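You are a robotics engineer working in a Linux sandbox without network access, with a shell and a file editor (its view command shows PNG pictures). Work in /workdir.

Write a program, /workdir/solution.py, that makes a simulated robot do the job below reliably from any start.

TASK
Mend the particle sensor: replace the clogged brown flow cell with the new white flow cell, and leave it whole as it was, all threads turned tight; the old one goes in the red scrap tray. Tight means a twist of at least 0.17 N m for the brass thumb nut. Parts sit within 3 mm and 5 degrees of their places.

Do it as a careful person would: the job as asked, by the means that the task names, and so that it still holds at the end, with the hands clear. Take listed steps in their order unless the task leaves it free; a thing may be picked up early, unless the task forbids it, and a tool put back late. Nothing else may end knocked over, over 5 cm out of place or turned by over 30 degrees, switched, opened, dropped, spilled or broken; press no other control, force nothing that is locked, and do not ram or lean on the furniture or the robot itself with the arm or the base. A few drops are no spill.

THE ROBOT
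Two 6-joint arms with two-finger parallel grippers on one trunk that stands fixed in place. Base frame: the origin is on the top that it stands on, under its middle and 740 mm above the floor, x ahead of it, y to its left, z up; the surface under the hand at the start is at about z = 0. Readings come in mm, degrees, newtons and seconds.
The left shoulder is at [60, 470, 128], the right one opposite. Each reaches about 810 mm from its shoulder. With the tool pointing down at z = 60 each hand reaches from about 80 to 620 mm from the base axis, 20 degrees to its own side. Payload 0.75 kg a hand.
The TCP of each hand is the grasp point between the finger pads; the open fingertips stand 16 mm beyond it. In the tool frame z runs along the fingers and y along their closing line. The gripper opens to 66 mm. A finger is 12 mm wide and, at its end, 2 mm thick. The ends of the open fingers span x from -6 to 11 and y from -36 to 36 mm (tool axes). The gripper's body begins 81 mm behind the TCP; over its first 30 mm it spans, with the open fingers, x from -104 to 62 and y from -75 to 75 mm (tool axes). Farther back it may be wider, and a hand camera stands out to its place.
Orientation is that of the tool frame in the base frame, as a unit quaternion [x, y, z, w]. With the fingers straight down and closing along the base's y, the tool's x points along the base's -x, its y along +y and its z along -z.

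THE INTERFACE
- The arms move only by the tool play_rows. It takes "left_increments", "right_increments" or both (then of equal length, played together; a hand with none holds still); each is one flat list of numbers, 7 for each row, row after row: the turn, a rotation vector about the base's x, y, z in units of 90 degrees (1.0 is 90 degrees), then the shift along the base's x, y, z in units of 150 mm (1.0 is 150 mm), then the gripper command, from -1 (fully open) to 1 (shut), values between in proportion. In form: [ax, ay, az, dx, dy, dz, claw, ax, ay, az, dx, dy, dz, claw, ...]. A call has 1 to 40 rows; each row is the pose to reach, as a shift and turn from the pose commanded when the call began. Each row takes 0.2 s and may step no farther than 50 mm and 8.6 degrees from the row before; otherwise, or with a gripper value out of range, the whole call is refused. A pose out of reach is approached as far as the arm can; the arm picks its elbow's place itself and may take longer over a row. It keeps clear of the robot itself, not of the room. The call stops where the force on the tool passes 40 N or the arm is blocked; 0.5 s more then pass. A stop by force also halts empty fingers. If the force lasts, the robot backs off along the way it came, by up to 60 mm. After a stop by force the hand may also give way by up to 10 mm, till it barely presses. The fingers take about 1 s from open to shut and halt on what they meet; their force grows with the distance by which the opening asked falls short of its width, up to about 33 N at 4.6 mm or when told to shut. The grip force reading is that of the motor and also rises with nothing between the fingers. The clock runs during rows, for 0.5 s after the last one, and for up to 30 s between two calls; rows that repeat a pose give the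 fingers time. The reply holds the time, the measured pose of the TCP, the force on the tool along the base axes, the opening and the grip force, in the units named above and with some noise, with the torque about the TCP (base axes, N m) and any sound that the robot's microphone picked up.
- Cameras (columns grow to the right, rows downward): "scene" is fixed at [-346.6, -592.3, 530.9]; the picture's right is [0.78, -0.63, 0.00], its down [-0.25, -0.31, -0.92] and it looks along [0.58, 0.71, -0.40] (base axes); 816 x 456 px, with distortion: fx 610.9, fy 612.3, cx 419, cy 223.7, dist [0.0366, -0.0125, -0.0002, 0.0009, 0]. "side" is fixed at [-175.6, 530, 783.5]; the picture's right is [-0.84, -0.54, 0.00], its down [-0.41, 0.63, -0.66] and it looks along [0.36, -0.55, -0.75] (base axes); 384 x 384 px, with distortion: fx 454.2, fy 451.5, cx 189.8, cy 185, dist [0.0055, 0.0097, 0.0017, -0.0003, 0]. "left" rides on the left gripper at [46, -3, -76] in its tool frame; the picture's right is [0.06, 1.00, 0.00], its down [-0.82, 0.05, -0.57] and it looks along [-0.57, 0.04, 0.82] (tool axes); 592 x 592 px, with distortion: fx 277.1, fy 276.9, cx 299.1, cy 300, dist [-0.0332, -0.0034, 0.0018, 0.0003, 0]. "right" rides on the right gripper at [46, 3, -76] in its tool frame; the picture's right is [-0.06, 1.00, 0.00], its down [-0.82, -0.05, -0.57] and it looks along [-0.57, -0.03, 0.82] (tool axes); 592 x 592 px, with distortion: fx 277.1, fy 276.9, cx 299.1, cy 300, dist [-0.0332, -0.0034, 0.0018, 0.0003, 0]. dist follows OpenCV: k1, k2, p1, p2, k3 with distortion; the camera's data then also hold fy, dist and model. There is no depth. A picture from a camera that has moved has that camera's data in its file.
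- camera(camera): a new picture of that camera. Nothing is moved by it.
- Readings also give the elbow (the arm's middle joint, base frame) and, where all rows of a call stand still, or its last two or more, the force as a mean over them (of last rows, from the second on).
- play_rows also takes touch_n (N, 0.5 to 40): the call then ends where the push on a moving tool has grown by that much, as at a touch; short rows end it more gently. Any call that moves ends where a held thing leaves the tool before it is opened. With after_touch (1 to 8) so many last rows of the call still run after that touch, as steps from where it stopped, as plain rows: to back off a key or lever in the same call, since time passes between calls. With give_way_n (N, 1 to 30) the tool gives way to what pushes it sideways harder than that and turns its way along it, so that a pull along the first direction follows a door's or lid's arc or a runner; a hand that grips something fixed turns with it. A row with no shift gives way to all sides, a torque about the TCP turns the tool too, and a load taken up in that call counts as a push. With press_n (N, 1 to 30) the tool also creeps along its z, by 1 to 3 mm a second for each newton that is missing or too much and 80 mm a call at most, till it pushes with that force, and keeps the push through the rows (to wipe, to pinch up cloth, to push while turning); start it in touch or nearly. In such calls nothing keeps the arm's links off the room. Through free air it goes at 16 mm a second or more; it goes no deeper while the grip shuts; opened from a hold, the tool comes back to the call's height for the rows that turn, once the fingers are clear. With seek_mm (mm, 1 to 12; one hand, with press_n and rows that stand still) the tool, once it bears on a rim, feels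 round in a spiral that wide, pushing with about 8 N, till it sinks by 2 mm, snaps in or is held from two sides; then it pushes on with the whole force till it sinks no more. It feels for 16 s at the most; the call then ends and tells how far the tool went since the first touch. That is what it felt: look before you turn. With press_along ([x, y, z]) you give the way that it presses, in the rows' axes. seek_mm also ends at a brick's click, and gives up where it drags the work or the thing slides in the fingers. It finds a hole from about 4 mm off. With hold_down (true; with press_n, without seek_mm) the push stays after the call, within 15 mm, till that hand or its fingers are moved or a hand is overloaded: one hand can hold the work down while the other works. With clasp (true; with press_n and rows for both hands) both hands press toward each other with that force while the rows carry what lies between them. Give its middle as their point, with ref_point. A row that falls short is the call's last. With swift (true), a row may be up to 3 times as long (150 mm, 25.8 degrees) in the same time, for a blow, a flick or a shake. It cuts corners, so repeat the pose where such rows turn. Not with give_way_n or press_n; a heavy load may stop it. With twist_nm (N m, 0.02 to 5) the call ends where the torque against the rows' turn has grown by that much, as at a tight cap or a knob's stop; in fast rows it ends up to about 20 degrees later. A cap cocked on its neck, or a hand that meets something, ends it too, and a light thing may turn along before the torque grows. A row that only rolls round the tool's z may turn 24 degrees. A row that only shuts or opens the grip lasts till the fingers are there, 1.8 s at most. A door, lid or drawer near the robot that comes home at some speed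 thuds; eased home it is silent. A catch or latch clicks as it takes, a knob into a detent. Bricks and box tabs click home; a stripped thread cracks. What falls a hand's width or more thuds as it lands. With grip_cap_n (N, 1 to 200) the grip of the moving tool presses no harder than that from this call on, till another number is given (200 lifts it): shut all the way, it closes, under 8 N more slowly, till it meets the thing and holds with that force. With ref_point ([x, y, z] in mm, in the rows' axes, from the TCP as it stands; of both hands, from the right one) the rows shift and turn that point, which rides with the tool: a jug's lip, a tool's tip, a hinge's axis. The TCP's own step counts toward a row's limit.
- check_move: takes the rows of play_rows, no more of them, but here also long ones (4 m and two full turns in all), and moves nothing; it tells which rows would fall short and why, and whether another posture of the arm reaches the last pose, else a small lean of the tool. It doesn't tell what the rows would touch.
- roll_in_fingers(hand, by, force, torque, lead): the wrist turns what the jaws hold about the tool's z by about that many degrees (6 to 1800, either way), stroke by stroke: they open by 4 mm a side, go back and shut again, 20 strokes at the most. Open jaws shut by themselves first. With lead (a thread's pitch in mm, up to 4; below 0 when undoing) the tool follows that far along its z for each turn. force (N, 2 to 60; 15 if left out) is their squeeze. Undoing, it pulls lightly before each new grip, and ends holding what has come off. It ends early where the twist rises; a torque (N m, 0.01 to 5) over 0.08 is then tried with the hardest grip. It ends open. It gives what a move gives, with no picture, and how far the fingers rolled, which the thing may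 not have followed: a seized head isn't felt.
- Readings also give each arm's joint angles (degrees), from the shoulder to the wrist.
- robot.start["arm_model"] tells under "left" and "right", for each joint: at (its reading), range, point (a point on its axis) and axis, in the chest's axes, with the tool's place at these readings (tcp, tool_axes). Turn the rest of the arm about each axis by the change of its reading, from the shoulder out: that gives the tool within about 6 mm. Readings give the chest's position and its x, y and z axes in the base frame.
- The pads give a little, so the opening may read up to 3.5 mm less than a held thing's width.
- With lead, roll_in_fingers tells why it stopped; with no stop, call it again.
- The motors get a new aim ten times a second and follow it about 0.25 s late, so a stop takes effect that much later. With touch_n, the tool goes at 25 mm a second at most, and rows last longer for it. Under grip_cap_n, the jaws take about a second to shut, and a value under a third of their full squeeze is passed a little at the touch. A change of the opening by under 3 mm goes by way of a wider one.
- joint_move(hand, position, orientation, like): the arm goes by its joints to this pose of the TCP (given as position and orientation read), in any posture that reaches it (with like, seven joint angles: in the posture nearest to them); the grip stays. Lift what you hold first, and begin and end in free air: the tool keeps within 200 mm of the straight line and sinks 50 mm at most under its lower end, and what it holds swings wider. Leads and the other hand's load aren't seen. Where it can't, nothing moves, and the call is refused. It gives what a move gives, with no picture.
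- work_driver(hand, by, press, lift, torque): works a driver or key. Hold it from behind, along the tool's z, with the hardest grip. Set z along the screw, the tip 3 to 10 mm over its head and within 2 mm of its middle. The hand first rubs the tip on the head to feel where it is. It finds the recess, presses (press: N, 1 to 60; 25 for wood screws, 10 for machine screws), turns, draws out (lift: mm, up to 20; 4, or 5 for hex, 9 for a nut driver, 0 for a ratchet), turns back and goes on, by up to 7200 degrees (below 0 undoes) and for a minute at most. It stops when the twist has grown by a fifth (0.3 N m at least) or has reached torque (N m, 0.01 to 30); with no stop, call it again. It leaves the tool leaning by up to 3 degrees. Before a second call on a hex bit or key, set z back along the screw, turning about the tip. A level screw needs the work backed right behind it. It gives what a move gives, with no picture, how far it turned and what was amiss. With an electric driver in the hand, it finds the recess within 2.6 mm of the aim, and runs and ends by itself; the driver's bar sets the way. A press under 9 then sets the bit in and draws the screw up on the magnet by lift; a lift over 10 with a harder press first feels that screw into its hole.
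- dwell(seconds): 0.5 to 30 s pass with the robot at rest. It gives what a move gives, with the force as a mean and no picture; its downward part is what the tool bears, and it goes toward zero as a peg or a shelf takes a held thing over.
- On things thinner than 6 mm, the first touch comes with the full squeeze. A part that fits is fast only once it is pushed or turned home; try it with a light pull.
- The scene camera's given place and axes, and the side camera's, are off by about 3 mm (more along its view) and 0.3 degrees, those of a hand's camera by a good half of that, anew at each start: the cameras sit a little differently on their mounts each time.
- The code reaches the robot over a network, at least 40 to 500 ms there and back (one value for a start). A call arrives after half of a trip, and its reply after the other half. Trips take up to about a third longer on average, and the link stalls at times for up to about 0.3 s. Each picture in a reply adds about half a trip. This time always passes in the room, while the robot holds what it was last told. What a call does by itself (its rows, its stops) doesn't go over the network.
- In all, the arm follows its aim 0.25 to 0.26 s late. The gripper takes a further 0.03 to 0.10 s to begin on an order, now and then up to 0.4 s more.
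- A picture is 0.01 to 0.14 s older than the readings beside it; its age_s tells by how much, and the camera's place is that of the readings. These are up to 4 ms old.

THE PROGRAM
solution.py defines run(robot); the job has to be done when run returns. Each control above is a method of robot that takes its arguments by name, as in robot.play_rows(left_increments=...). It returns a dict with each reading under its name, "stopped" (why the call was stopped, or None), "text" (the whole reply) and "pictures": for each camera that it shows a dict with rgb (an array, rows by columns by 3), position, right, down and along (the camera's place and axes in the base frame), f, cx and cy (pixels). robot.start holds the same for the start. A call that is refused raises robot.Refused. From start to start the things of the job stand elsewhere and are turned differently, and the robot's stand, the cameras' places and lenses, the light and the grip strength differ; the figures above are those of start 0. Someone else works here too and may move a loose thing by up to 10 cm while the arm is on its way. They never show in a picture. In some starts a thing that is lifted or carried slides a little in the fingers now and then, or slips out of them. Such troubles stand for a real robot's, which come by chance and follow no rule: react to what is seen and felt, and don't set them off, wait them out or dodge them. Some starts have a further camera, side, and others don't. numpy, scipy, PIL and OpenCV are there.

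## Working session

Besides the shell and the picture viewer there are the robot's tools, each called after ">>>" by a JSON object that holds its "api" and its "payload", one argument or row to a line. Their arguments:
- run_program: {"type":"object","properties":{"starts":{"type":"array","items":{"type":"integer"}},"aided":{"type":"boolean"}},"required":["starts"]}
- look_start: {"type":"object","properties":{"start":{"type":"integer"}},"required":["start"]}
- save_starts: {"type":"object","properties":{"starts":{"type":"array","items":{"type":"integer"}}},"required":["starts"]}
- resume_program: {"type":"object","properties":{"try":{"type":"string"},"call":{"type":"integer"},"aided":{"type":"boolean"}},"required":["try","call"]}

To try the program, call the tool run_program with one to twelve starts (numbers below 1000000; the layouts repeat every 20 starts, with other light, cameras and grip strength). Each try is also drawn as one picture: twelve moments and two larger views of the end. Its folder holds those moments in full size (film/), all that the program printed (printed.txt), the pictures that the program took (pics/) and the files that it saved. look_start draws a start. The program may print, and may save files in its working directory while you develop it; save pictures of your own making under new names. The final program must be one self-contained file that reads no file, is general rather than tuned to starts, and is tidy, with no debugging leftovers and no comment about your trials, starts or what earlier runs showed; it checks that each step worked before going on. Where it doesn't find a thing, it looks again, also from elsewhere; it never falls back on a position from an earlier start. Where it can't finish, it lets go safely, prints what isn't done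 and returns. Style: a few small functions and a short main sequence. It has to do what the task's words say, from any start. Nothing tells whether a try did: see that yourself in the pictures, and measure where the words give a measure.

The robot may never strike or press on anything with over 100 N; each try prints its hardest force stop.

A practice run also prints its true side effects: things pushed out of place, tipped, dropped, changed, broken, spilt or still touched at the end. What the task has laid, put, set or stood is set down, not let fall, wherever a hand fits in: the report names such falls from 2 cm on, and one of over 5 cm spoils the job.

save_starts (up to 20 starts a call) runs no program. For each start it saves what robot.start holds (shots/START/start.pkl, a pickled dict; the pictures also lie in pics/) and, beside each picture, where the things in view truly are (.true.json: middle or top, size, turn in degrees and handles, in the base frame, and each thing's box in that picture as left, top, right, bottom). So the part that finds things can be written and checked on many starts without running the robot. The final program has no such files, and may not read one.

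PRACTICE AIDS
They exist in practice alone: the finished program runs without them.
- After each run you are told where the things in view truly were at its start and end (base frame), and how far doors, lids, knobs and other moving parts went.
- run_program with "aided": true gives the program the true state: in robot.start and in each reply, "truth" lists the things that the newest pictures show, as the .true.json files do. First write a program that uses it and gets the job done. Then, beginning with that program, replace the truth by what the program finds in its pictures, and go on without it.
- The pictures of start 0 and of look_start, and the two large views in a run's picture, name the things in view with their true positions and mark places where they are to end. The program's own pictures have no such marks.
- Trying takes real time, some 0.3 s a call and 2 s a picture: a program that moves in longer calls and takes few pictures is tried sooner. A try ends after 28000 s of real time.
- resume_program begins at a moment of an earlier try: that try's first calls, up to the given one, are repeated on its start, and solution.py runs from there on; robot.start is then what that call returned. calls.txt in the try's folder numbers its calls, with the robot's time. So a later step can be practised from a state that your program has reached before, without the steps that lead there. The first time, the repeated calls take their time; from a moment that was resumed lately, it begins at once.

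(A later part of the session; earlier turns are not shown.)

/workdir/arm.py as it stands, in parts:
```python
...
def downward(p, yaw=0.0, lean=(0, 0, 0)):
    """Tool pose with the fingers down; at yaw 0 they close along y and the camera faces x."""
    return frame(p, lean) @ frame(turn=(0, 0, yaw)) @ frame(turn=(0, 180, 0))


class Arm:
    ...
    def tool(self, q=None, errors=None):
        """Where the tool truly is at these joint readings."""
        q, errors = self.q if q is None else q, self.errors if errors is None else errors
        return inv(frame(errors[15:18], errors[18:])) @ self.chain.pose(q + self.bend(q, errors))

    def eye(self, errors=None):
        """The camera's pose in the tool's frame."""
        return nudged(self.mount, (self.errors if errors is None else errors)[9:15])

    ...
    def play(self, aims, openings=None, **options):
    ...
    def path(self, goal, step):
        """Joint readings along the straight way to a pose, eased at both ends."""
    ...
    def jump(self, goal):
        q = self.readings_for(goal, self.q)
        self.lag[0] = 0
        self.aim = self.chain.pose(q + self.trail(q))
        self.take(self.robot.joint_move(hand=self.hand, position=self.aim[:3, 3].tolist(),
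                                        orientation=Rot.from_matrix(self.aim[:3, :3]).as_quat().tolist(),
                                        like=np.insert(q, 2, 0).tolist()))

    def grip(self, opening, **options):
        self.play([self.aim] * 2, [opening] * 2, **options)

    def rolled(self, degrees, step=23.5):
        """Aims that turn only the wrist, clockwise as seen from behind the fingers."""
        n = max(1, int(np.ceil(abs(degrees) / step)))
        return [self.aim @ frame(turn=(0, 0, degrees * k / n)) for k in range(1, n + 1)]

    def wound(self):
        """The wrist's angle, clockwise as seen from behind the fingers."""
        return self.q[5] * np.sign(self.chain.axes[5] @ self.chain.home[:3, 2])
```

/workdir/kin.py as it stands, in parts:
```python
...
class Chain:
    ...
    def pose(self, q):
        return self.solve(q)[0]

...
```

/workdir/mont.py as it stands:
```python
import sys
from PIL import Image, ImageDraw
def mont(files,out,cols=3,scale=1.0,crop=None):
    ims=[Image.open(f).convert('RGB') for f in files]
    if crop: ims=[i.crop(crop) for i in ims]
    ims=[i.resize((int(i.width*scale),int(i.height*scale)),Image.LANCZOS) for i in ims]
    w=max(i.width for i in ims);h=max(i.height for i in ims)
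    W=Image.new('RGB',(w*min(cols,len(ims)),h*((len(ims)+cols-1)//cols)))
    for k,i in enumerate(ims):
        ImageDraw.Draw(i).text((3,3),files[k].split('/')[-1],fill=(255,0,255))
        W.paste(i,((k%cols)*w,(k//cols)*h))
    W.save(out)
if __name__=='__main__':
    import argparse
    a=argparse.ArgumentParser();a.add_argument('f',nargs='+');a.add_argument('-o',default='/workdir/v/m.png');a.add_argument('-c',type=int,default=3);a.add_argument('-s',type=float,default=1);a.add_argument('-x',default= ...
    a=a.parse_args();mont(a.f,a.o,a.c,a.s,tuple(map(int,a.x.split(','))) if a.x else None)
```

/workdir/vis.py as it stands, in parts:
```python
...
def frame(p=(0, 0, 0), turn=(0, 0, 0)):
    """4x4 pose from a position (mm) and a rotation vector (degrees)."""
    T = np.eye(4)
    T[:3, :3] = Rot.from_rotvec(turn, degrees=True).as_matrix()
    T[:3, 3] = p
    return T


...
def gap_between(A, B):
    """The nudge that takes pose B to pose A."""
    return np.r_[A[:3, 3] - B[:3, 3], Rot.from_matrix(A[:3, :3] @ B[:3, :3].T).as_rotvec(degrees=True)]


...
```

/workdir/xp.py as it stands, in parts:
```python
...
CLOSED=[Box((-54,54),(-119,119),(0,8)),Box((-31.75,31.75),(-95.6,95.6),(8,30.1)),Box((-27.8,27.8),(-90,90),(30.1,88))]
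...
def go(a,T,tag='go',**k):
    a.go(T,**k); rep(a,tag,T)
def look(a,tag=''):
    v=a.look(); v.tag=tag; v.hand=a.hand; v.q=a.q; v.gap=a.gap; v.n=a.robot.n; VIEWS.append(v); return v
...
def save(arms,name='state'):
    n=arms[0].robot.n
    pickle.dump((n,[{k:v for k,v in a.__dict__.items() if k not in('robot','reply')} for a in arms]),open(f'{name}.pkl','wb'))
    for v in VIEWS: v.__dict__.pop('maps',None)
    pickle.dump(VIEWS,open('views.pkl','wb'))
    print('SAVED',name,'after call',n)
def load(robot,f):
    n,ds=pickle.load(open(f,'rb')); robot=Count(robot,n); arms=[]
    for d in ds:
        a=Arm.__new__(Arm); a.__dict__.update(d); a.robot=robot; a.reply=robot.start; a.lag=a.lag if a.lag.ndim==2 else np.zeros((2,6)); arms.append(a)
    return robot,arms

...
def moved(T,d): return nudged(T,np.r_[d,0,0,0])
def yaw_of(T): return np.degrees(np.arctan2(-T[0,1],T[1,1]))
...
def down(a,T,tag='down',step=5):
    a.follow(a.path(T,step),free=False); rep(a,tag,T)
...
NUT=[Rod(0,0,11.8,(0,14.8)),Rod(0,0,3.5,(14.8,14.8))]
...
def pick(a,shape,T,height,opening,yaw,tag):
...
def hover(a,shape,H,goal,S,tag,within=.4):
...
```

```bash
cd /workdir; grep -v "^   truth" runs/014_start0/log.txt | cut -c1-230 | head -130
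```

```text
564 go right t 1185.1 at [ -91.   -109.02  110.91] [-2.    0.98 -0.09  0.08  0.29  0.16] F [-0.4, -0.3, -1.9] [0.14, 0.02, -0.02] gap 66.0 0.1  
566 go right t 1188.8 at [ -88.17 -109.51   65.92] [ 0.83  0.49 -0.08  0.04 -0.16 -0.25] F [-0.5, -0.5, -0.5] [0.12, 0.03, 0.0] gap 44.7 0.0  
   locate nut 0.82 [ -88.05 -110.33   -2.16    0.05   -0.04    0.  ] [0.36 0.14 0.79 0.47 0.48 5.  ]
571 go right t 1196.7 at [ -88.41 -111.08   40.11] [-0.35 -0.74  0.27 -0.25 -0.08  0.17] F [-0.6, -0.7, -1.3] [0.06, 0.05, -0.04] gap 44.7 0.0  
   locate nut 0.79 [ -87.38 -109.96   -2.66    0.1    -0.07    0.  ] [0.27 0.11 0.43 0.44 0.46 5.  ]
573 go right t 1199.4 at [ -87.1  -110.13   19.55] [ 0.31 -0.13  2.21  0.14 -0.11  0.31] F [-0.1, -1.1, -0.6] [0.0, 0.0, -0.01] gap 44.7 0.0  
574 shut right t 1200.9 at [ -86.88 -109.99   19.64]  F [0.5, -0.2, 0.0] [-0.01, 0.01, -0.06] gap 23.7 32.7  
   locate nut 0.72 [ -88.73 -110.47    0.56    0.1    -0.86    0.  ] [0.53 0.19 0.61 0.77 0.84 2.  ]
   in hand [ 1.89 -0.08 -1.12  0.16 -0.6   0.33] [([235.0, 171.0, 8.0], -44.0, 0, [0.0, 15.0]), ([106.0, -111.0, 8.0], 177.0, 0, [0.0, 15.0])]
576 go right t 1204.3 at [ -87.2  -110.3   149.89] [-0.27  0.16 -0.11 -0.15  0.05  0.05] F [-0.4, 0.2, -1.0] [0.14, 0.04, 0.05] gap 23.7 33.0  
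577 go right t 1207.0 at [  1.57 -75.39 131.87] [-0.51 -1.43 -1.98 -0.41  0.03 -0.01] F [0.2, -0.1, -2.7] [0.1, 0.0, 0.01] gap 23.7 33.3  
578 go right t 1208.9 at [  1.92 -74.79 117.02] [-0.17 -0.83 -1.83 -0.08  0.23 -0.01] F [0.4, 0.9, -1.1] [0.04, 0.0, 0.03] gap 23.7 33.4  
   locate nut 0.71 [ -0.71 -74.91  98.39   0.05  -0.31  -0.01] [0.42 0.18 0.49 0.77 0.75 1.  ]
   slid [ 0.07  0.02 -0.25 -0.08 -0.48  0.04]
   sight 0.58 [-0.09 -1.08 -0.97  0.41 -0.11 -0.04] [0.05 0.15 0.58 0.16 0.15 0.04]
580 go right t 1211.1 at [  2.16 -73.69 118.8 ] [-0.15  0.26  0.21 -0.1  -0.21  0.  ] F [1.1, 0.6, -0.4] [-0.05, 0.03, 0.0] gap 23.7 32.4  
581 down right t 1212.8 at [  2.91 -72.99 116.61] [0.6  0.96 1.02 0.12 0.09 0.14] F [-0.6, -0.2, 1.7] [-0.11, -0.04, -0.02] gap 23.7 33.1  
    [([235.0, 171.0, 8.0], -44.0, 0), ([196.0, -73.0, 105.0], 177.0, 1)]
582 down right t 1214.6 at [  2.43 -73.93 114.25] [ 0.12  0.02  0.67 -0.14 -0.3   0.11] F [1.4, 4.7, 0.4] [-0.11, 0.12, -0.03] gap 23.7 33.0  
    [([235.0, 171.0, 8.0], -44.0, 0), ([195.0, -74.0, 102.0], 178.0, 1)]
583 down right t 1216.1 at [  2.38 -73.9  113.48] [ 0.07  0.04  1.89 -0.05 -0.14  0.25] F [-0.1, -1.0, 7.8] [-0.18, -0.04, 0.01] gap 23.7 32.7  
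    [([235.0, 171.0, 8.0], -44.0, 0), ([195.0, -74.0, 101.0], 178.0, 0)]
584 down right t 1217.8 at [  2.45 -73.9  113.5 ] [ 0.13  0.05  3.91 -0.02 -0.08  0.17] F [-0.9, -2.3, 10.9] [-0.21, -0.01, 0.08] gap 23.7 32.9  
    [([235.0, 171.0, 8.0], -44.0, 0), ([195.0, -74.0, 101.0], 178.0, 0)]
585 down right t 1219.6 at [  2.51 -73.87 113.44] [0.2  0.08 5.86 0.02 0.01 0.08] F [-1.5, -4.6, 14.9] [-0.25, 0.04, 0.08] gap 23.7 33.6  
    [([235.0, 171.0, 8.0], -44.0, 0), ([195.0, -74.0, 101.0], 178.0, 0)]
587 rolled right t 1221.6 at [ -0.89 -76.57 112.69]  F [-5.4, -10.6, 14.1] [-0.08, 0.08, 0.02] gap 23.7 33.0  
    [([235.0, 171.0, 8.0], -44.0, 0), ([195.0, -74.0, 101.0], 81.0, 0)] 165.0240223679028
592 go right t 1232.1 at [  0.28 -74.12 112.12] [ 0.28 -0.12  0.12 -0.09  0.06 -0.07] F [1.0, 1.4, -0.3] [-0.04, 0.06, -0.05] gap 35.5 0.0  
595 rolled right t 1237.6 at [ -0.64 -73.62 111.54]  F [1.0, 1.8, -0.1] [-0.01, 0.05, 0.02] gap 23.6 32.8  
    [([235.0, 171.0, 8.0], -44.0, 0), ([195.0, -74.0, 100.0], 123.0, 0)] 164.3717029479292
598 go right t 1244.5 at [ -0.17 -73.32 112.06] [-0.17  0.68  0.98  0.15 -0.04 -0.09] F [0.1, -0.6, -1.2] [0.13, -0.03, 0.04] gap 35.8 0.1  
601 rolled right t 1249.8 at [ -0.5  -72.98 111.07]  F [0.3, 2.5, -0.2] [0.0, 0.11, 0.03] gap 23.4 33.0  
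    [([235.0, 171.0, 8.0], -44.0, 0), ([195.0, -74.0, 99.0], 157.0, 0)] 164.51311566144315
604 go right t 1256.8 at [ -0.52 -74.92 109.99] [-0.52 -0.92 -0.17 -0.14  0.04  0.08] F [-1.5, -1.5, -1.4] [0.11, -0.04, 0.01] gap 36.1 0.0  
607 rolled right t 1262.6 at [ -0.81 -74.62 109.37]  F [-1.7, -1.8, 0.4] [0.14, -0.09, 0.04] gap 23.4 32.6  
    [([235.0, 171.0, 8.0], -44.0, 0), ([195.0, -74.0, 99.0], -171.0, 0)] 164.41394273754528
610 go right t 1269.3 at [  0.87 -74.11 109.3 ] [ 0.87 -0.11  0.06 -0.13 -0.14  0.03] F [-0.6, -0.8, -2.2] [0.14, -0.07, 0.03] gap 36.5 0.0  
613 rolled right t 1274.7 at [ -0.59 -73.37 108.68]  F [-0.5, -0.9, -1.8] [0.04, 0.09, 0.0] gap 23.5 33.5  
    [([235.0, 171.0, 8.0], -44.0, 0), ([195.0, -74.0, 98.0], -140.0, 0)] 164.48684052237402
616 go right t 1281.5 at [  0.02 -73.65 109.39] [ 0.02  0.35  1.07 -0.01 -0.01  0.12] F [-0.8, -2.9, -1.1] [0.11, -0.09, 0.02] gap 36.1 0.1  
619 rolled right t 1286.9 at [ -0.61 -72.95 108.73]  F [-0.1, 1.7, 0.3] [-0.01, -0.07, 0.07] gap 23.1 33.2  
    [([235.0, 171.0, 8.0], -44.0, 0), ([195.0, -74.0, 97.0], -108.0, 0)] 164.32799721361746
622 go right t 1293.6 at [ -0.31 -74.64 106.84] [-0.31 -0.64 -0.56 -0.    0.01  0.18] F [-0.5, -0.5, -0.5] [0.12, -0.03, 0.0] gap 36.3 0.0  
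625 rolled right t 1299.2 at [ -0.58 -74.16 106.83]  F [-0.9, -1.2, 0.4] [0.12, -0.19, 0.18] gap 23.1 32.9  
    [([235.0, 171.0, 8.0], -44.0, 0), ([195.0, -74.0, 96.0], -77.0, 0)] 163.8020512987043
628 go right t 1306.2 at [ -0.16 -73.9  107.26] [-0.16  0.1   0.26 -0.13  0.04 -0.41] F [-1.4, -2.8, -0.8] [0.07, -0.04, 0.01] gap 36.2 0.0  
631 rolled right t 1310.1 at [ -0.53 -74.37 107.15]  F [0.1, 1.1, 1.0] [-0.12, -0.01, -0.26] gap 23.4 33.4  stopped in row 8 (right hand): the torque grew by the amount asked; the commanded pose is now the measured one
    [([235.0, 171.0, 8.0], -44.0, 0), ([195.0, -74.0, 95.0], 146.0, 0)] -30.582249410289403
632 still right t 1311.6 at [ -0.54 -74.4  107.11]  F [0.3, 1.5, 1.0] [-0.15, 0.05, -0.21] gap 23.1 32.6  
clock: 1311.6
left_position: [212.5, 295.3, 250.7]
left_orientation: [-0.001, 1.0, -0.011, 0.011]
left_ft_force: [0.2, -0.8, -0.4]
left_mean force: [0.32, 0.22, -0.1]
left_wrist_torque: [-0.01, 0.01, 0.0]
left_finger_gap: 40.3
left_gripper_force: 0.1
left_joint angles: [48.9, -25.1, 0.0, 110.2, 0.0, 93.1, 48.9]
left_elbow: [10.4, 524.8, 424.0]
right_position: [195.4, -69.3, 102.6]
right_orientation: [0.792, -0.61, 0.022, -0.013]
right_ft_force: [0.3, 1.5, 1.0]
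right_mean force: [-0.05, 1.67, 1.58]
right_wrist_torque: [-0.15, 0.05, -0.21]
right_finger_gap: 23.1
right_gripper_force: 32.6
right_joint angles: [72.7, 15.6, 0.0, 93.6, -3.1, 70.3, -31.0]
right_elbow: [100.3, -340.4, 400.6]
right joints allow a turn about the tool's z of: [200.0, -140.0]
chest position: [-0.1, 0.0, 127.9]
chest axes: [[1.0, 0.0, 0.0], [0.0, 1.0, 0.0], [0.0, 0.0, 1.0]]
stops so far: 2, the hardest at 50 N
634 go right t 1315.5 at [ -0.87 -74.41 155.82] [-0.34 -0.07 -1.29 -0.19  0.07  1.89] F [0.4, 2.1, 0.3] [-0.09, 0.08, 0.01] gap 40.3 0.1  
SAVED nutright after call 635
637 go left t 1321.4 at [ 40.49 170.39 111.84] [ 0.49 -0.61  0.84 -0.   -0.03  0.03] F [0.3, 0.7, -1.3] [-0.08, -0.06, 0.0] gap 40.3 0.0  
639 go left t 1324.9 at [ 39.03 171.77  65.77] [-0.97  0.77 -0.23  0.07  0.08 -0.09] F [0.3, 0.4, -1.1] [-0.07, -0.05, -0.02] gap 45.2 0.0  
   locate nut 0.91 [ 41.55 169.81  -2.43  -0.     0.03   0.  ] [0.3  0.14 0.65 0.47 0.46 5.  ]
641 go left t 1327.5 at [ 40.86 169.41  39.66] [-0.7  -0.4   0.09 -0.11 -0.17 -0.33] F [-0.2, 0.2, -0.7] [-0.05, -0.07, -0.03] gap 45.2 0.0  
   locate nut 0.9 [ 41.75 169.67  -1.82  -0.09  -0.07   0.01] [0.25 0.11 0.4  0.43 0.44 5.  ]
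643 go left t 1330.2 at [ 42.36 169.9   17.33] [ 0.64  0.2  -0.85  0.13  0.03  0.4 ] F [-0.8, 0.4, -1.7] [-0.08, -0.03, 0.04] gap 45.2 0.1  
644 shut left t 1331.8 at [ 42.55 169.42  17.49]  F [0.6, -0.2, 0.8] [-0.15, -0.1, -0.03] gap 23.5 33.2  
   locate nut 0.76 [ 41.89 169.67  -0.95  -0.18  -0.17   0.01] [0.53 0.17 0.57 0.74 0.8  2.  ]
   in hand [ 0.51  0.26 -1.61  0.04 -0.03 -0.1 ] [([235.0, 171.0, 8.0], -44.0, 0, [0.0, 15.0]), ([195.0, -74.0, 95.0], 147.0, 0, [88.0, 103.0])]
646 go left t 1335.1 at [ 41.65 168.88 150.3 ] [-0.71 -0.58  0.3   0.16 -0.05  0.18] F [0.4, -1.3, 0.0] [0.13, 0.11, 0.01] gap 23.5 33.6  
647 go left t 1338.1 at [ -0.31  73.56 132.71] [-0.83 -0.17 -0.68  0.17  0.09 -0.12] F [-0.9, 0.4, -1.1] [0.14, 0.08, 0.0] gap 23.5 33.6  
648 go left t 1340.0 at [  1.98  74.02 117.96] [ 0.46  0.29 -0.43 -0.06 -0.05 -0.24] F [1.7, -0.6, -0.9] [-0.08, -0.09, -0.01] gap 23.5 33.1  
   locate nut 0.79 [ 1.35 74.31 99.58  0.02 -0.39 -0.24] [0.42 0.17 0.48 0.73 0.68 1.  ]
   slid [-0.   -0.02 -0.12 -0.13 -0.35 -0.08]
   sight 0.84 [-0.64  1.31 -1.48 -0.36 -0.36 -0.02] [0.05 0.13 0.49 0.08 0.09 0.04]
651 go left t 1345.2 at [  1.58  73.81 118.71] [-0.05  0.02  0.44 -0.06  0.06  0.22] F [-0.2, 0.6, -1.9] [-0.18, 0.01, -0.02] gap 23.5 33.6  
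652 down left t 1347.0 at [  1.99  74.21 115.03] [ 0.35  0.41 -0.24  0.19  0.    0.2 ] F [0.5, -0.1, 2.0] [0.12, 0.13, 0.0] gap 23.5 32.7  
    [([195.0, 74.0, 106.0], -44.0, 0), ([195.0, -74.0, 95.0], 147.0, 0)]
653 down left t 1348.5 at [  1.75  73.78 112.94] [ 0.12 -0.01 -0.33  0.05 -0.04 -0.14] F [0.5, -0.9, 2.2] [0.16, 0.0, -0.01] gap 23.5 33.0  
    [([195.0, 74.0, 104.0], -45.0, 0), ([195.0, -74.0, 95.0], 147.0, 0)]
654 down left t 1350.2 at [  1.57  73.88 110.74] [-0.06  0.09 -0.53  0.04 -0.03 -0.15] F [-0.4, 0.6, 6.2] [0.14, 0.01, -0.06] gap 23.5 32.8  
    [([195.0, 74.0, 101.0], -45.0, 0), ([195.0, -74.0, 95.0], 147.0, 0)]
655 down left t 1351.8 at [  1.57  73.88 110.74] [-0.06  0.09  1.47  0.04 -0.03 -0.15] F [-0.5, -0.8, 11.1] [0.24, 0.01, 0.0] gap 23.5 32.9  
    [([195.0, 74.0, 101.0], -45.0, 0), ([195.0, -74.0, 95.0], 147.0, 0)]
656 down left t 1353.5 at [  1.57  73.87 110.73] [-0.06  0.07  3.46 -0.09 -0.07 -0.14] F [0.5, 1.2, 13.4] [0.33, 0.11, -0.02] gap 23.5 32.9  
    [([195.0, 74.0, 101.0], -45.0, 0), ([195.0, -74.0, 95.0], 147.0, 0)]
658 rolled left t 1356.7 at [ -0.47  75.13 109.77]  F [-2.5, 4.9, 11.2] [0.1, -0.07, -0.01] gap 23.5 32.2  
    [([195.0, 74.0, 101.0], 79.0, 0), ([195.0, -74.0, 95.0], 147.0, 0)] 164.22388455010866
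663 go left t 1368.0 at [  0.02  74.75 112.76] [0.02 0.75 0.76 0.05 0.09 0.03] F [0.2, -0.5, -0.1] [0.07, -0.03, 0.0] gap 36.5 0.1  
666 rolled left t 1373.4 at [  0.4   73.95 112.33]  F [1.0, -3.2, 0.3] [0.12, 0.11, -0.01] gap 23.3 33.5  
    [([195.0, 74.0, 100.0], 110.0, 0), ([195.0, -74.0, 95.0], 147.0, 0)] 164.48844446749217
669 go left t 1380.2 at [ -0.06  73.76 111.89] [-0.06 -0.24  0.81 -0.15 -0.07  0.15] F [-0.8, 2.6, -1.3] [-0.2, -0.02, 0.0] gap 36.3 0.0  
672 rolled left t 1385.8 at [  0.28  73.79 111.21]  F [1.1, -3.5, 0.4] [0.26, 0.07, -0.02] gap 23.0 33.5  
    [([195.0, 74.0, 99.0], 140.0, 0), ([195.0, -74.0, 95.0], 147.0, 0)] 164.79643107658381
675 go left t 1392.5 at [ -0.06  74.01 109.81] [-0.06  0.01 -0.35  0.01  0.09  0.02] F [-0.5, 1.7, -1.7] [-0.1, -0.08, 0.0] gap 36.3 0.1  
678 rolled left t 1398.2 at [  0.18  73.94 109.27]  F [2.0, -1.3, -1.1] [0.13, 0.06, 0.01] gap 23.1 32.9  
    [([195.0, 74.0, 98.0], 170.0, 0), ([195.0, -74.0, 95.0], 147.0, 0)] 164.36771098180932
681 go left t 1404.9 at [ -0.37  74.06 109.78] [-0.37  0.06  0.54  0.09  0.1   0.21] F [-0.7, 2.2, -1.9] [-0.16, 0.0, 0.02] gap 36.2 0.1  
684 rolled left t 1410.5 at [ -0.01  74.16 109.17]  F [-0.7, 1.3, 0.3] [0.15, 0.05, 0.0] gap 23.1 33.1  
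    [([195.0, 74.0, 97.0], -161.0, 0), ([195.0, -74.0, 95.0], 147.0, 0)] 164.89611999477293
687 go left t 1417.3 at [ -0.13  74.09 107.71] [-0.13  0.09 -0.61 -0.05 -0.04  0.09] F [-0.5, 0.7, -0.4] [-0.08, 0.01, 0.03] gap 36.3 0.1  
690 rolled left t 1422.7 at [  0.01  74.21 107.14]  F [-0.2, 2.1, 0.0] [-0.19, 0.01, 0.03] gap 23.3 33.4  
    [([195.0, 74.0, 96.0], -132.0, 0), ([195.0, -74.0, 95.0], 147.0, 0)] 164.74126232775077
693 go left t 1429.4 at [ -0.36  73.86 106.87] [-0.36 -0.14 -0.53 -0.05  0.05 -0.24] F [0.5, 0.6, -1.3] [-0.14, -0.12, -0.02] gap 36.1 0.1  
696 rolled left t 1434.9 at [ -0.44  74.18 106.47]  F [-1.1, 1.1, -0.2] [-0.06, -0.09, -0.13] gap 23.3 32.8  stopped in row 15 (left hand): the torque grew by the amount asked; the commanded pose is now the measured one
    [([195.0, 74.0, 95.0], -75.0, 0), ([195.0, -74.0, 95.0], 147.0, 0)] 139.09190562127594
697 still left t 1436.5 at [ -0.41  74.12 106.49]  F [-1.4, 2.1, 0.4] [-0.06, -0.13, -0.12] gap 23.3 33.1  
clock: 1436.5
left_position: [188.9, 67.9, 105.9]
left_orientation: [0.964, -0.266, 0.007, 0.012]
left_ft_force: [-1.4, 2.1, 0.4]
left_mean force: [-0.38, 2.11, 0.09]
left_wrist_torque: [-0.06, -0.13, -0.12]
left_finger_gap: 23.3
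left_gripper_force: 33.1
```

```bash
cd /workdir; cat > solution.py <<'EOF'
import sys; sys.path.insert(0,'/workdir')
from xp import *
def nuts(r): return [(t['centre'][2],t['yaw']) for t in r.get('truth',[]) if 'nut' in t['name']]
def tq(a,tag):
    r=a.reply; print(tag,'wound',round(a.wound(),1),'lag',gap_between(a.aim,a.chain.pose(a.q))[5].round(1),'tq',r[a.hand+'_wrist_torque'],r[a.hand+'_ft_force'],nuts(r),a.gap,r.get('heard',''),(r['stopped'] or '')[:70])
def run(robot):
    sys.stdout=open('log.txt','w',1)
    robot,arms=load(robot,'/workdir/runs/013_start0/state.pkl'); L,R=arms
    try:
        for a,p,y,off in ((R,(-89,-110),-74,(0,0)),(L,(40,171),74,(1.0,0))):
            a.jump(downward([*p,150],0))
            H=pick(a,NUT,frame([*p,1]),20,45,0,'nut')
            go(a,frame([0,y,115])@inv(H))
            a.play(a.rolled(-165-a.wound())); T=a.tool()@H; T[:3,3]=[0,y,100]
            T=frame([0,y,100],(0,0,gap_between(T,np.eye(4))[5]))
            H=hover(a,NUT,H,T,CLOSED,'nut')
            down(a,moved(T,[0,0,-8])@inv(H)); print('   ',nuts(a.reply))
            for k in range(6):
                a.play(a.rolled(165-a.wound())); tq(a,'stroke')
                a.grip(36)
                a.play(a.rolled(-165-a.wound())); tq(a,'back')
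                go(a,downward([0,y,max(107,112-.92*k)],yaw_of(a.tool())),within=1)
                a.grip(0)
            look(a)
            a.play(a.rolled(150)); tq(a,'fast')
            if a is R:
                for k in range(45):
                    a.play(a.rolled(4,2)+[a.aim@frame(turn=(0,0,4))]); tq(a,'step')
                    if a.reply.get('heard'): break
            else:
                for lim in (.1,.2,.3):
                    a.play(a.rolled(100,3),twist_nm=lim); tq(a,'twist %s'%lim); a.aim=a.chain.pose(a.q)
                    a.play([a.aim]*3); tq(a,'still')
                a.grip(36); tq(a,'open'); a.grip(0); tq(a,'shut')
                for k in range(22):
                    a.play(a.rolled(-3,2)+[a.aim@frame(turn=(0,0,-3))]); tq(a,'undo')
            a.grip(40); tq(a,'open'); go(a,moved(a.tool(),[0,0,50])); a.jump(downward([0,y*2.2,160],0))
    finally:
        save(arms)
EOF
```

```text
(no output)
```

>>> {"api": "resume_program", "payload": {
  "try": "013_start0",
  "call": 562,
  "aided": true
}}

```text
start 0: the program ran to its end; ended at 1527 s after 192 calls; force stops 0; side effects: none; picture: runs/015_start0/film.png
truly, at the start (base frame, mm): white flow cell middle [189.0, -207.0, 31.0], turned 20.0 degrees; blue sensor hood middle [195.0, 0.0, 59.0], turned -90.0 degrees; brass thumb nut middle [195.0, 74.0, 95.0], turned -90.0 degrees; brass thumb nut middle [195.0, -74.0, 95.0], turned -90.0 degrees; scrap top [139.0, 231.0, 4.0], turned -64.0 degrees; sensor leaflet middle [392.0, -135.0, 133.0], turned -92.0 degrees; red scrap tray middle [139.0, 231.0, 14.0], turned -64.0 degrees; sealed swab carton middle [555.0, 450.0, 28.0], turned -85.0 degrees
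truly, at the end (base frame, mm): blue sensor hood middle [195.0, 1.0, 59.0], turned -90.0 degrees; brass thumb nut middle [195.0, 74.0, 96.0], turned 85.0 degrees; brass thumb nut middle [195.0, -74.0, 95.0], turned 6.0 degrees; clogged brown flow cell middle [99.0, 59.0, 31.0], turned -90.0 degrees; scrap top [139.0, 231.0, 4.0], turned -64.0 degrees; red scrap tray middle [139.0, 231.0, 14.0], turned -64.0 degrees; sensor leaflet middle [392.0, -135.0, 133.0], turned -92.0 degrees
```

```bash
cd /workdir; grep -E "^(stroke|back|fast|step|twist|still|open|shut|undo)" runs/015_start0/log.txt | sed 's/wound//; s/\.0,/,/g; s/\.0)/)/g' | cut -c1-170
```

```text
stroke  164.8 lag -0.6 tq [-0.13, 0.17, -0.02] [0.6, 1.8, 9.4] [(8, -44), (101, 73)] 23.2  
back  -164.5 lag 0.4 tq [0, -0.03, -0.01] [-1.2, -1.9, 0.4] [(8, -44), (101, 100)] 35.8  
stroke  164.6 lag -0.5 tq [0.12, 0.05, -0.01] [-1, -1.6, -0.1] [(8, -44), (100, 132)] 23.2  
back  -164.4 lag 0.3 tq [-0.03, -0.01, -0.01] [0.5, 2, -1.3] [(8, -44), (100, 132)] 36.2  
stroke  164.4 lag -0.7 tq [-0.17, 0.03, 0.07] [1.4, 2.9, 0.6] [(8, -44), (99, 163)] 23.1  
back  -164.5 lag 0.4 tq [-0.05, 0.05, 0.0] [0.6, 2.6, 1.0] [(8, -44), (99, 163)] 36.4  
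stroke  164.6 lag -0.3 tq [-0.01, 0.07, 0.0] [-0.3, 0.5, -1.1] [(8, -44), (98, -166)] 23.4  
back  -164.7 lag 0.4 tq [-0.05, 0.04, -0.02] [0.2, -0.6, -0.4] [(8, -44), (98, -166)] 36.3  
stroke  164.8 lag -0.3 tq [0.09, 0.2, 0.0] [1, -1.2, -0.5] [(8, -44), (97, -136)] 23.5  
back  -164.7 lag 0.1 tq [-0.05, -0.03, 0.01] [1, 0.4, 0.2] [(8, -44), (97, -137)] 36.3  
stroke  164.7 lag -0.6 tq [-0.09, -0.01, 0.03] [1.9, 3.3, -0.7] [(8, -44), (96, -107)] 23.1  
back  -164.7 lag 0.2 tq [0.08, -0.1, 0.02] [-1.1, 0.1, -1.0] [(8, -44), (96, -107)] 36.3  
fast  -15.2 lag -0.5 tq [-0.13, 0.15, 0.01] [0.2, 2.4, 4.0] [(8, -44), (96, 104)] 23.1  
step  -10.8 lag -0.1 tq [0.1, 0.16, 0.0] [-0.6, -0.5, -0.6] [(8, -44), (96, 99)] 23.1  
step  -6.9 lag -0.2 tq [-0.03, 0.15, 0.03] [0.2, 1.5, 0.9] [(8, -44), (96, 95)] 23.1  
step  -3.1 lag -0.4 tq [-0.02, 0.21, 0.0] [0, 1.2, 0.1] [(8, -44), (96, 92)] 23.1  
step  1.1 lag -0.2 tq [0.03, 0.17, 0.03] [0.2, -0.1, 0.1] [(8, -44), (96, 88)] 23.1  
step  5.3 lag -0.0 tq [0, 0.18, 0.0] [0.8, 1.1, -0.5] [(8, -44), (96, 83)] 23.1  
step  8.9 lag -0.4 tq [-0.04, 0.13, 0.02] [0.4, 0.7, 0.7] [(8, -44), (96, 80)] 23.1  
step  13.3 lag -0.0 tq [0.07, 0.15, 0.04] [0.2, -0.4, 1.3] [(8, -44), (96, 75)] 23.1  
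step  17.0 lag -0.4 tq [-0.02, 0.12, 0.03] [0.1, 2.4, 0.4] [(8, -44), (96, 72)] 23.1  
step  21.3 lag -0.1 tq [-0.03, 0.08, 0.01] [-0.5, -0.9, 0.3] [(8, -44), (96, 67)] 23.1  
step  25.0 lag -0.4 tq [-0.32, -0.14, 0.06] [0.8, 1.4, 1.6] [(8, -44), (96, 64)] 23.1  
step  28.7 lag -0.7 tq [-0.34, -0.08, 0.07] [0.9, 2.1, 0.3] [(8, -44), (96, 60)] 23.1  
step  33.1 lag -0.3 tq [0.07, -0.09, 0.03] [-0.7, -0.5, -0.5] [(8, -44), (96, 55)] 23.1  
step  36.8 lag -0.6 tq [-0.32, -0.12, 0.06] [0.4, 2, 0.9] [(8, -44), (96, 52)] 23.1  
step  40.7 lag -0.7 tq [0.13, -0.08, 0.09] [-0.5, -1.5, 0.0] [(8, -44), (96, 48)] 23.1  
step  44.8 lag -0.6 tq [-0.08, 0.12, 0.04] [0.3, 0.8, 0.0] [(8, -44), (96, 44)] 23.1  
step  48.4 lag -1.0 tq [-0.26, -0.05, 0.09] [0.6, 1.7, 0.5] [(8, -44), (96, 40)] 23.1  
step  52.6 lag -0.8 tq [-0.18, 0.08, 0.06] [0.6, 1.5, -0.2] [(8, -44), (95, 36)] 23.1  
step  56.2 lag -1.3 tq [-0.38, -0.08, 0.14] [1.1, 2.1, 0.2] [(8, -44), (95, 32)] 23.1  
step  59.7 lag -1.7 tq [-0.28, 0.02, 0.18] [0.5, 1.9, 0.3] [(8, -44), (95, 29)] 23.1  
step  63.7 lag -1.7 tq [-0.2, -0.04, 0.24] [-0.5, -1, -0.9] [(8, -44), (95, 25)] 23.1  
step  67.3 lag -2.1 tq [-0.28, -0.02, 0.3] [0.8, 1.9, -0.2] [(8, -44), (95, 21)] 23.1  
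step  70.8 lag -2.7 tq [-0.21, 0.04, 0.32] [0.5, 1.8, -0.8] [(8, -44), (95, 18)] 23.1  
step  74.6 lag -2.9 tq [-0.06, -0.06, 0.42] [1.2, 1.3, 0.8] [(8, -44), (95, 16)] 23.3  
step  78.5 lag -3.0 tq [-0.21, 0, 0.37] [0.5, 0.9, -0.2] [(8, -44), (95, 14)] 23.3  
step  82.6 lag -2.9 tq [-0.19, 0.06, 0.37] [0.4, 1.1, 1.1] [(8, -44), (95, 14)] 23.6  
step  87.9 lag -1.7 tq [-0.19, -0.01, 0.22] [-1, 1.1, -0.5] [(8, -44), (95, 13)] 23.6  
step  91.3 lag -2.4 tq [-0.18, 0.23, 0.23] [-1.3, 1.3, 0.0] [(8, -44), (95, 13)] 23.1  
step  96.0 lag -1.8 tq [0.04, -0.03, 0.17] [-1.3, 0.1, -0.9] [(8, -44), (95, 13)] 22.9  
step  99.5 lag -2.3 tq [-0.06, 0, 0.25] [-0.6, 0.7, 1.0] [(8, -44), (95, 13)] 23.1  
step  103.0 lag -2.8 tq [-0.05, 0.04, 0.3] [-2.1, 1.1, 0.0] [(8, -44), (95, 13)] 23.1  
step  106.5 lag -3.3 tq [0.06, 0.19, 0.42] [-0.9, 1, -0.5] [(8, -44), (95, 12)] 22.3  
step  109.2 lag -4.7 tq [-0.15, 0.15, 0.56] [1.2, 4.7, 0.1] [(8, -44), (95, 10)] 22.3  
step  113.0 lag -4.9 tq [-0.05, 0.14, 0.61] [1.4, 7.2, 0.1] [(8, -44), (95, 8)] 22.2  
step  120.0 lag -2.0 tq [0.03, 0.05, 0.15] [0, 8.9, -3.7] [(8, -44), (95, 7)] 21.1  
step  123.2 lag -2.7 tq [0.04, 0.14, 0.28] [0.8, 7.9, -4.0] [(8, -44), (95, 7)] 20.9  
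step  126.7 lag -3.3 tq [-0.02, 0.13, 0.4] [1.7, 10.9, -2.2] [(8, -44), (95, 7)] 19.9  
step  129.1 lag -4.9 tq [0.01, 0.12, 0.57] [1.4, 10.7, -3.4] [(8, -44), (95, 6)] 19.8  
step  135.4 lag -2.7 tq [0.01, 0.18, 0.24] [3.3, 16, -3.1] [(8, -44), (95, 6)] 19.7  
step  139.8 lag -2.3 tq [0.29, 0.06, 0.17] [3.5, 14.8, -7.5] [(8, -44), (95, 6)] 18.1  
step  143.6 lag -2.5 tq [0.28, 0.1, 0.28] [4.2, 16.2, -9.2] [(8, -44), (95, 6)] 17.2  
step  146.8 lag -3.4 tq [0.07, 0.26, 0.31] [5.6, 21.6, -6.6] [(8, -44), (95, 6)] 16.7  
step  151.1 lag -3.1 tq [0.31, 0.02, 0.32] [5.2, 20.2, -6.6] [(8, -44), (95, 6)] 16.5  
step  156.7 lag -0.0 tq [-0.1, -0.02, -0.03] [1.1, 1.9, 0.6] [(8, -44), (95, 6)] 0.1  stopped in row 3 (right hand): the held thing left the tool; the comma
step  160.2 lag -0.5 tq [-0.06, 0.08, 0.02] [1.1, 2.1, 0.8] [(8, -44), (95, 6)] 0.1  
step  164.3 lag -0.5 tq [-0.1, 0.12, -0.03] [0.4, 1.3, 0.2] [(8, -44), (95, 6)] 0.1  
open  164.3 lag -0.5 tq [-0.08, -0.03, -0.01] [0.9, 0.8, 1.0] [(8, -44), (95, 6)] 39.9  
stroke  164.3 lag -0.8 tq [0.26, 0.07, 0.05] [0.3, -1.1, 3.3] [(101, 79), (95, 6)] 23.1  
back  -164.1 lag 0.4 tq [0.12, 0.04, -0.01] [0, -0.3, 1.6] [(101, 79), (95, 6)] 36.4  
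stroke  164.4 lag -0.6 tq [0.03, 0.04, 0.0] [1.7, -2.4, -2.4] [(100, 110), (95, 6)] 23.0  
back  -164.5 lag 0.3 tq [0.06, 0.06, 0.04] [0.1, 0.3, -0.4] [(100, 110), (95, 6)] 36.4  
stroke  164.4 lag -0.7 tq [0.08, 0.14, 0.03] [0.7, -4.3, -1.6] [(99, 141), (95, 6)] 23.6  
back  -164.6 lag 0.1 tq [0.12, -0.02, -0.01] [0.8, -1.7, -0.9] [(99, 141), (95, 6)] 36.3  
stroke  164.4 lag -0.6 tq [0.07, 0.05, 0.05] [0.9, -0.8, -0.2] [(98, 171), (95, 6)] 23.4  
back  -164.6 lag 0.3 tq [0.14, 0.09, 0.04] [0.8, -4.2, 0.1] [(98, 170), (95, 6)] 36.1  
stroke  164.8 lag -0.4 tq [0.18, 0.07, 0.02] [1.3, -3.4, 1.4] [(97, -160), (95, 6)] 23.2  
back  -165.0 lag 0.2 tq [0.11, 0.04, -0.01] [0.3, -2.1, 0.1] [(97, -160), (95, 6)] 36.1  
stroke  164.4 lag -0.4 tq [0.14, 0.06, -0.01] [0.5, -1.9, 0.8] [(96, -129), (95, 6)] 23.2  
back  -165.0 lag 0.4 tq [-0.17, -0.1, 0.0] [-0.2, -0.6, -2.5] [(96, -129), (95, 6)] 36.2  
fast  -15.4 lag -0.8 tq [0.07, 0.1, -0.04] [0.8, -1.7, -0.3] [(96, 81), (95, 6)] 23.4  
twist 0.1  31.4 lag -0.2 tq [0.07, 0.11, -0.14] [0.2, -1.1, 0.5] [(95, 34), (95, 6)] 23.4  stopped in row 17 (left hand): the torque grew by the amount asked; th
still  31.1 lag -0.3 tq [0.08, 0.18, -0.06] [-0.5, -1.2, 1.4] [(95, 34), (95, 6)] 23.4  
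twist 0.2  36.8 lag -0.2 tq [0.12, 0.16, 0.0] [1.3, -2, 0.4] [(95, 29), (95, 6)] 23.4  stopped in row 4 (left hand): the torque grew by the amount asked; the
still  36.7 lag -0.1 tq [0.14, 0.19, 0.0] [0.9, -1.9, 1.5] [(95, 29), (95, 6)] 23.4  
twist 0.3  43.4 lag -0.2 tq [0.1, 0.13, -0.09] [-0.5, -0.9, 0.8] [(95, 22), (95, 6)] 23.4  stopped in row 4 (left hand): the torque grew by the amount asked; the
still  43.3 lag -0.1 tq [0.1, 0.2, -0.09] [0.9, -2, 0.7] [(95, 22), (95, 6)] 23.4  
open  42.8 lag -0.6 tq [0.04, 0.07, -0.01] [0.4, -0.5, 0.4] [(95, 22), (95, 6)] 36.1  
shut  42.5 lag -0.9 tq [-0.16, -0.04, 0.06] [-1.5, 1.8, 0.5] [(95, 22), (95, 6)] 23.5  
undo  41.2 lag 0.8 tq [0.16, 0.1, -0.21] [0.3, -0.2, 1.8] [(95, 22), (95, 6)] 23.0  
undo  38.7 lag 1.3 tq [0.19, 0.17, -0.31] [1.6, -1.1, 2.3] [(95, 23), (95, 6)] 23.0  
undo  35.4 lag 1.2 tq [0.14, 0.03, -0.22] [1.5, -1.6, 0.8] [(95, 26), (95, 6)] 23.0  
undo  32.3 lag 1.1 tq [0.12, 0, -0.19] [0.2, -0.5, 0.4] [(95, 29), (95, 6)] 23.0  
undo  28.5 lag 0.3 tq [-0.26, 0.17, -0.14] [0.2, 3.4, -0.3] [(95, 33), (95, 6)] 23.0  
undo  25.4 lag 0.3 tq [0.2, 0.04, -0.11] [1.5, -1.8, 1.9] [(95, 36), (95, 6)] 23.0  
undo  21.8 lag -0.3 tq [-0.15, 0.16, -0.11] [-0.3, 1.2, -0.1] [(95, 39), (95, 6)] 23.0  
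undo  18.8 lag -0.2 tq [-0.04, 0.25, -0.06] [0, 1.4, -0.3] [(95, 42), (95, 6)] 23.0  
undo  15.6 lag -0.4 tq [-0.03, 0.19, -0.04] [0.3, 0.4, -0.4] [(95, 45), (95, 6)] 23.0  
undo  12.3 lag -0.6 tq [-0.08, 0.2, -0.08] [0.3, 1, -0.1] [(96, 49), (95, 6)] 23.0  
undo  9.6 lag -0.4 tq [0.08, 0.23, -0.06] [0.5, -1.1, 2.1] [(96, 51), (95, 6)] 23.0  
undo  6.3 lag -0.7 tq [-0.14, 0.29, -0.01] [0.4, 1.5, -0.8] [(96, 55), (95, 6)] 23.0  
undo  3.2 lag -0.8 tq [-0.13, 0.26, -0.04] [-0.8, 1.3, -0.1] [(96, 58), (95, 6)] 23.0  
undo  0.4 lag -0.5 tq [-0.11, 0.11, -0.02] [-0.2, 0.9, 0.3] [(96, 61), (95, 6)] 23.0  
undo  -2.7 lag -0.6 tq [0.01, 0.13, -0.03] [0.6, 1, -0.5] [(96, 64), (95, 6)] 23.0  
undo  -5.3 lag -0.2 tq [-0.33, -0.04, -0.04] [-1, 3.2, 0.4] [(96, 66), (95, 6)] 23.0  
undo  -8.5 lag -0.4 tq [-0.04, 0.09, -0.01] [0.3, 0.4, 0.3] [(96, 70), (95, 6)] 23.0  
undo  -11.5 lag -0.4 tq [-0.33, -0.09, -0.07] [-1.6, 4.9, 0.8] [(96, 73), (95, 6)] 23.0  
undo  -14.9 lag -0.8 tq [-0.1, 0.2, -0.02] [0.1, 0.4, 1.3] [(96, 76), (95, 6)] 23.0  
undo  -17.6 lag -0.5 tq [-0.08, 0.19, -0.01] [-0.4, 1.4, 0.6] [(96, 79), (95, 6)] 23.0  
undo  -20.6 lag -0.5 tq [-0.1, 0.16, -0.01] [0.1, 2, 0.3] [(96, 82), (95, 6)] 23.0  
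undo  -23.7 lag -0.5 tq [-0.2, 0.17, -0.03] [0.5, 1.6, -0.1] [(96, 85), (95, 6)] 23.0  
open  -24.1 lag -0.6 tq [-0.07, -0.02, 0.0] [-1, 2.5, -1.2] [(96, 85), (95, 6)] 40.3  
```

```bash
cd /workdir; python3 mont.py $(for i in $(seq 0 19); do echo shots/$i/pics/000_scene.png; done) -c 4 -s 0.55; python3 - <<'EOF'
import json,glob
for i in range(20):
    d={}
    for f in glob.glob(f'shots/{i}/pics/*.true.json'):
        J=json.load(open(f)); J=J if isinstance(J,list) else J['things']
        for t in J:
            if 'centre' in t: d[t['name']]=(int(t['centre'][0]),int(t['centre'][1]),int(t['yaw']))
    print(i,'S',d.get('blue sensor hood'),'W',d.get('white flow cell'),'T',d.get('red scrap tray'),'L',d.get('sensor leaflet'),'C',d.get('sealed swab carton'),'side' if glob.glob(f'shots/{i}/pics/*side.png') else '')
EOF
```

```text
0 S (195, 0, -90) W (189, -207, 20) T (139, 231, -64) L (392, -135, -92) C (555, 450, -85) side
1 S (195, -100, -90) W (152, -310, -152) T (246, 187, -86) L (450, -147, -83) C (555, 350, -85) side
2 S (245, -50, -90) W (237, -207, 85) T (126, 197, -65) L (490, -4, -92) C None side
3 S (295, -100, -90) W (99, -118, 162) T (312, 148, -78) L (528, -118, -94) C (655, 350, -85) side
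4 S (145, -50, -90) W (38, -251, 166) T (112, 286, -70) L (394, -177, -80) C (505, 400, -85) side
5 S (245, -100, -90) W (224, -309, 141) T (131, 192, -52) L (558, -178, -87) C None side
6 S (145, 0, -90) W (82, -194, -38) T (46, 259, -116) L (354, -87, -97) C (505, 450, -85) side
7 S (245, 50, -90) W (174, -282, 31) T (253, 314, -113) L (507, 63, -80) C None side
8 S (195, 0, -90) W (323, -52, -30) T (106, 201, -70) L (479, 62, -92) C (555, 450, -85) side
9 S (145, 50, -90) W (160, -88, 14) T (283, 350, -128) L None C (505, 500, -85) side
10 S (145, -100, -90) W (158, 48, -179) T (163, 195, -74) L (436, -34, -92) C (505, 350, -85) side
11 S (145, -50, -90) W (150, -211, -123) T (139, 170, -98) L (389, -147, -98) C None side
12 S (245, -50, -90) W (114, -281, -123) T (258, 274, -78) L (470, 14, -94) C None side
13 S (145, 50, -90) W (101, -162, 120) T (281, 371, -115) L (429, 35, -87) C (505, 500, -85) side
14 S (295, 0, -90) W (222, -277, -114) T (210, 293, -71) L (501, 10, -88) C None side
15 S (195, 50, -90) W (99, -113, -23) T (182, 279, -56) L (466, 49, -90) C (555, 500, -85) side
16 S (145, -50, -90) W (100, -244, 147) T (135, 277, -125) L (427, -113, -75) C None side
17 S (195, 0, -90) W (145, -165, -134) T (132, 202, -74) L (425, -59, -83) C (555, 450, -85) side
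18 S (295, -100, -90) W (171, -116, -87) T (285, 224, -70) L (540, 19, -99) C None side
19 S (195, -100, -90) W (297, -97, -100) T (252, 243, -55) L (522, -175, -93) C (555, 350, -85) side
```

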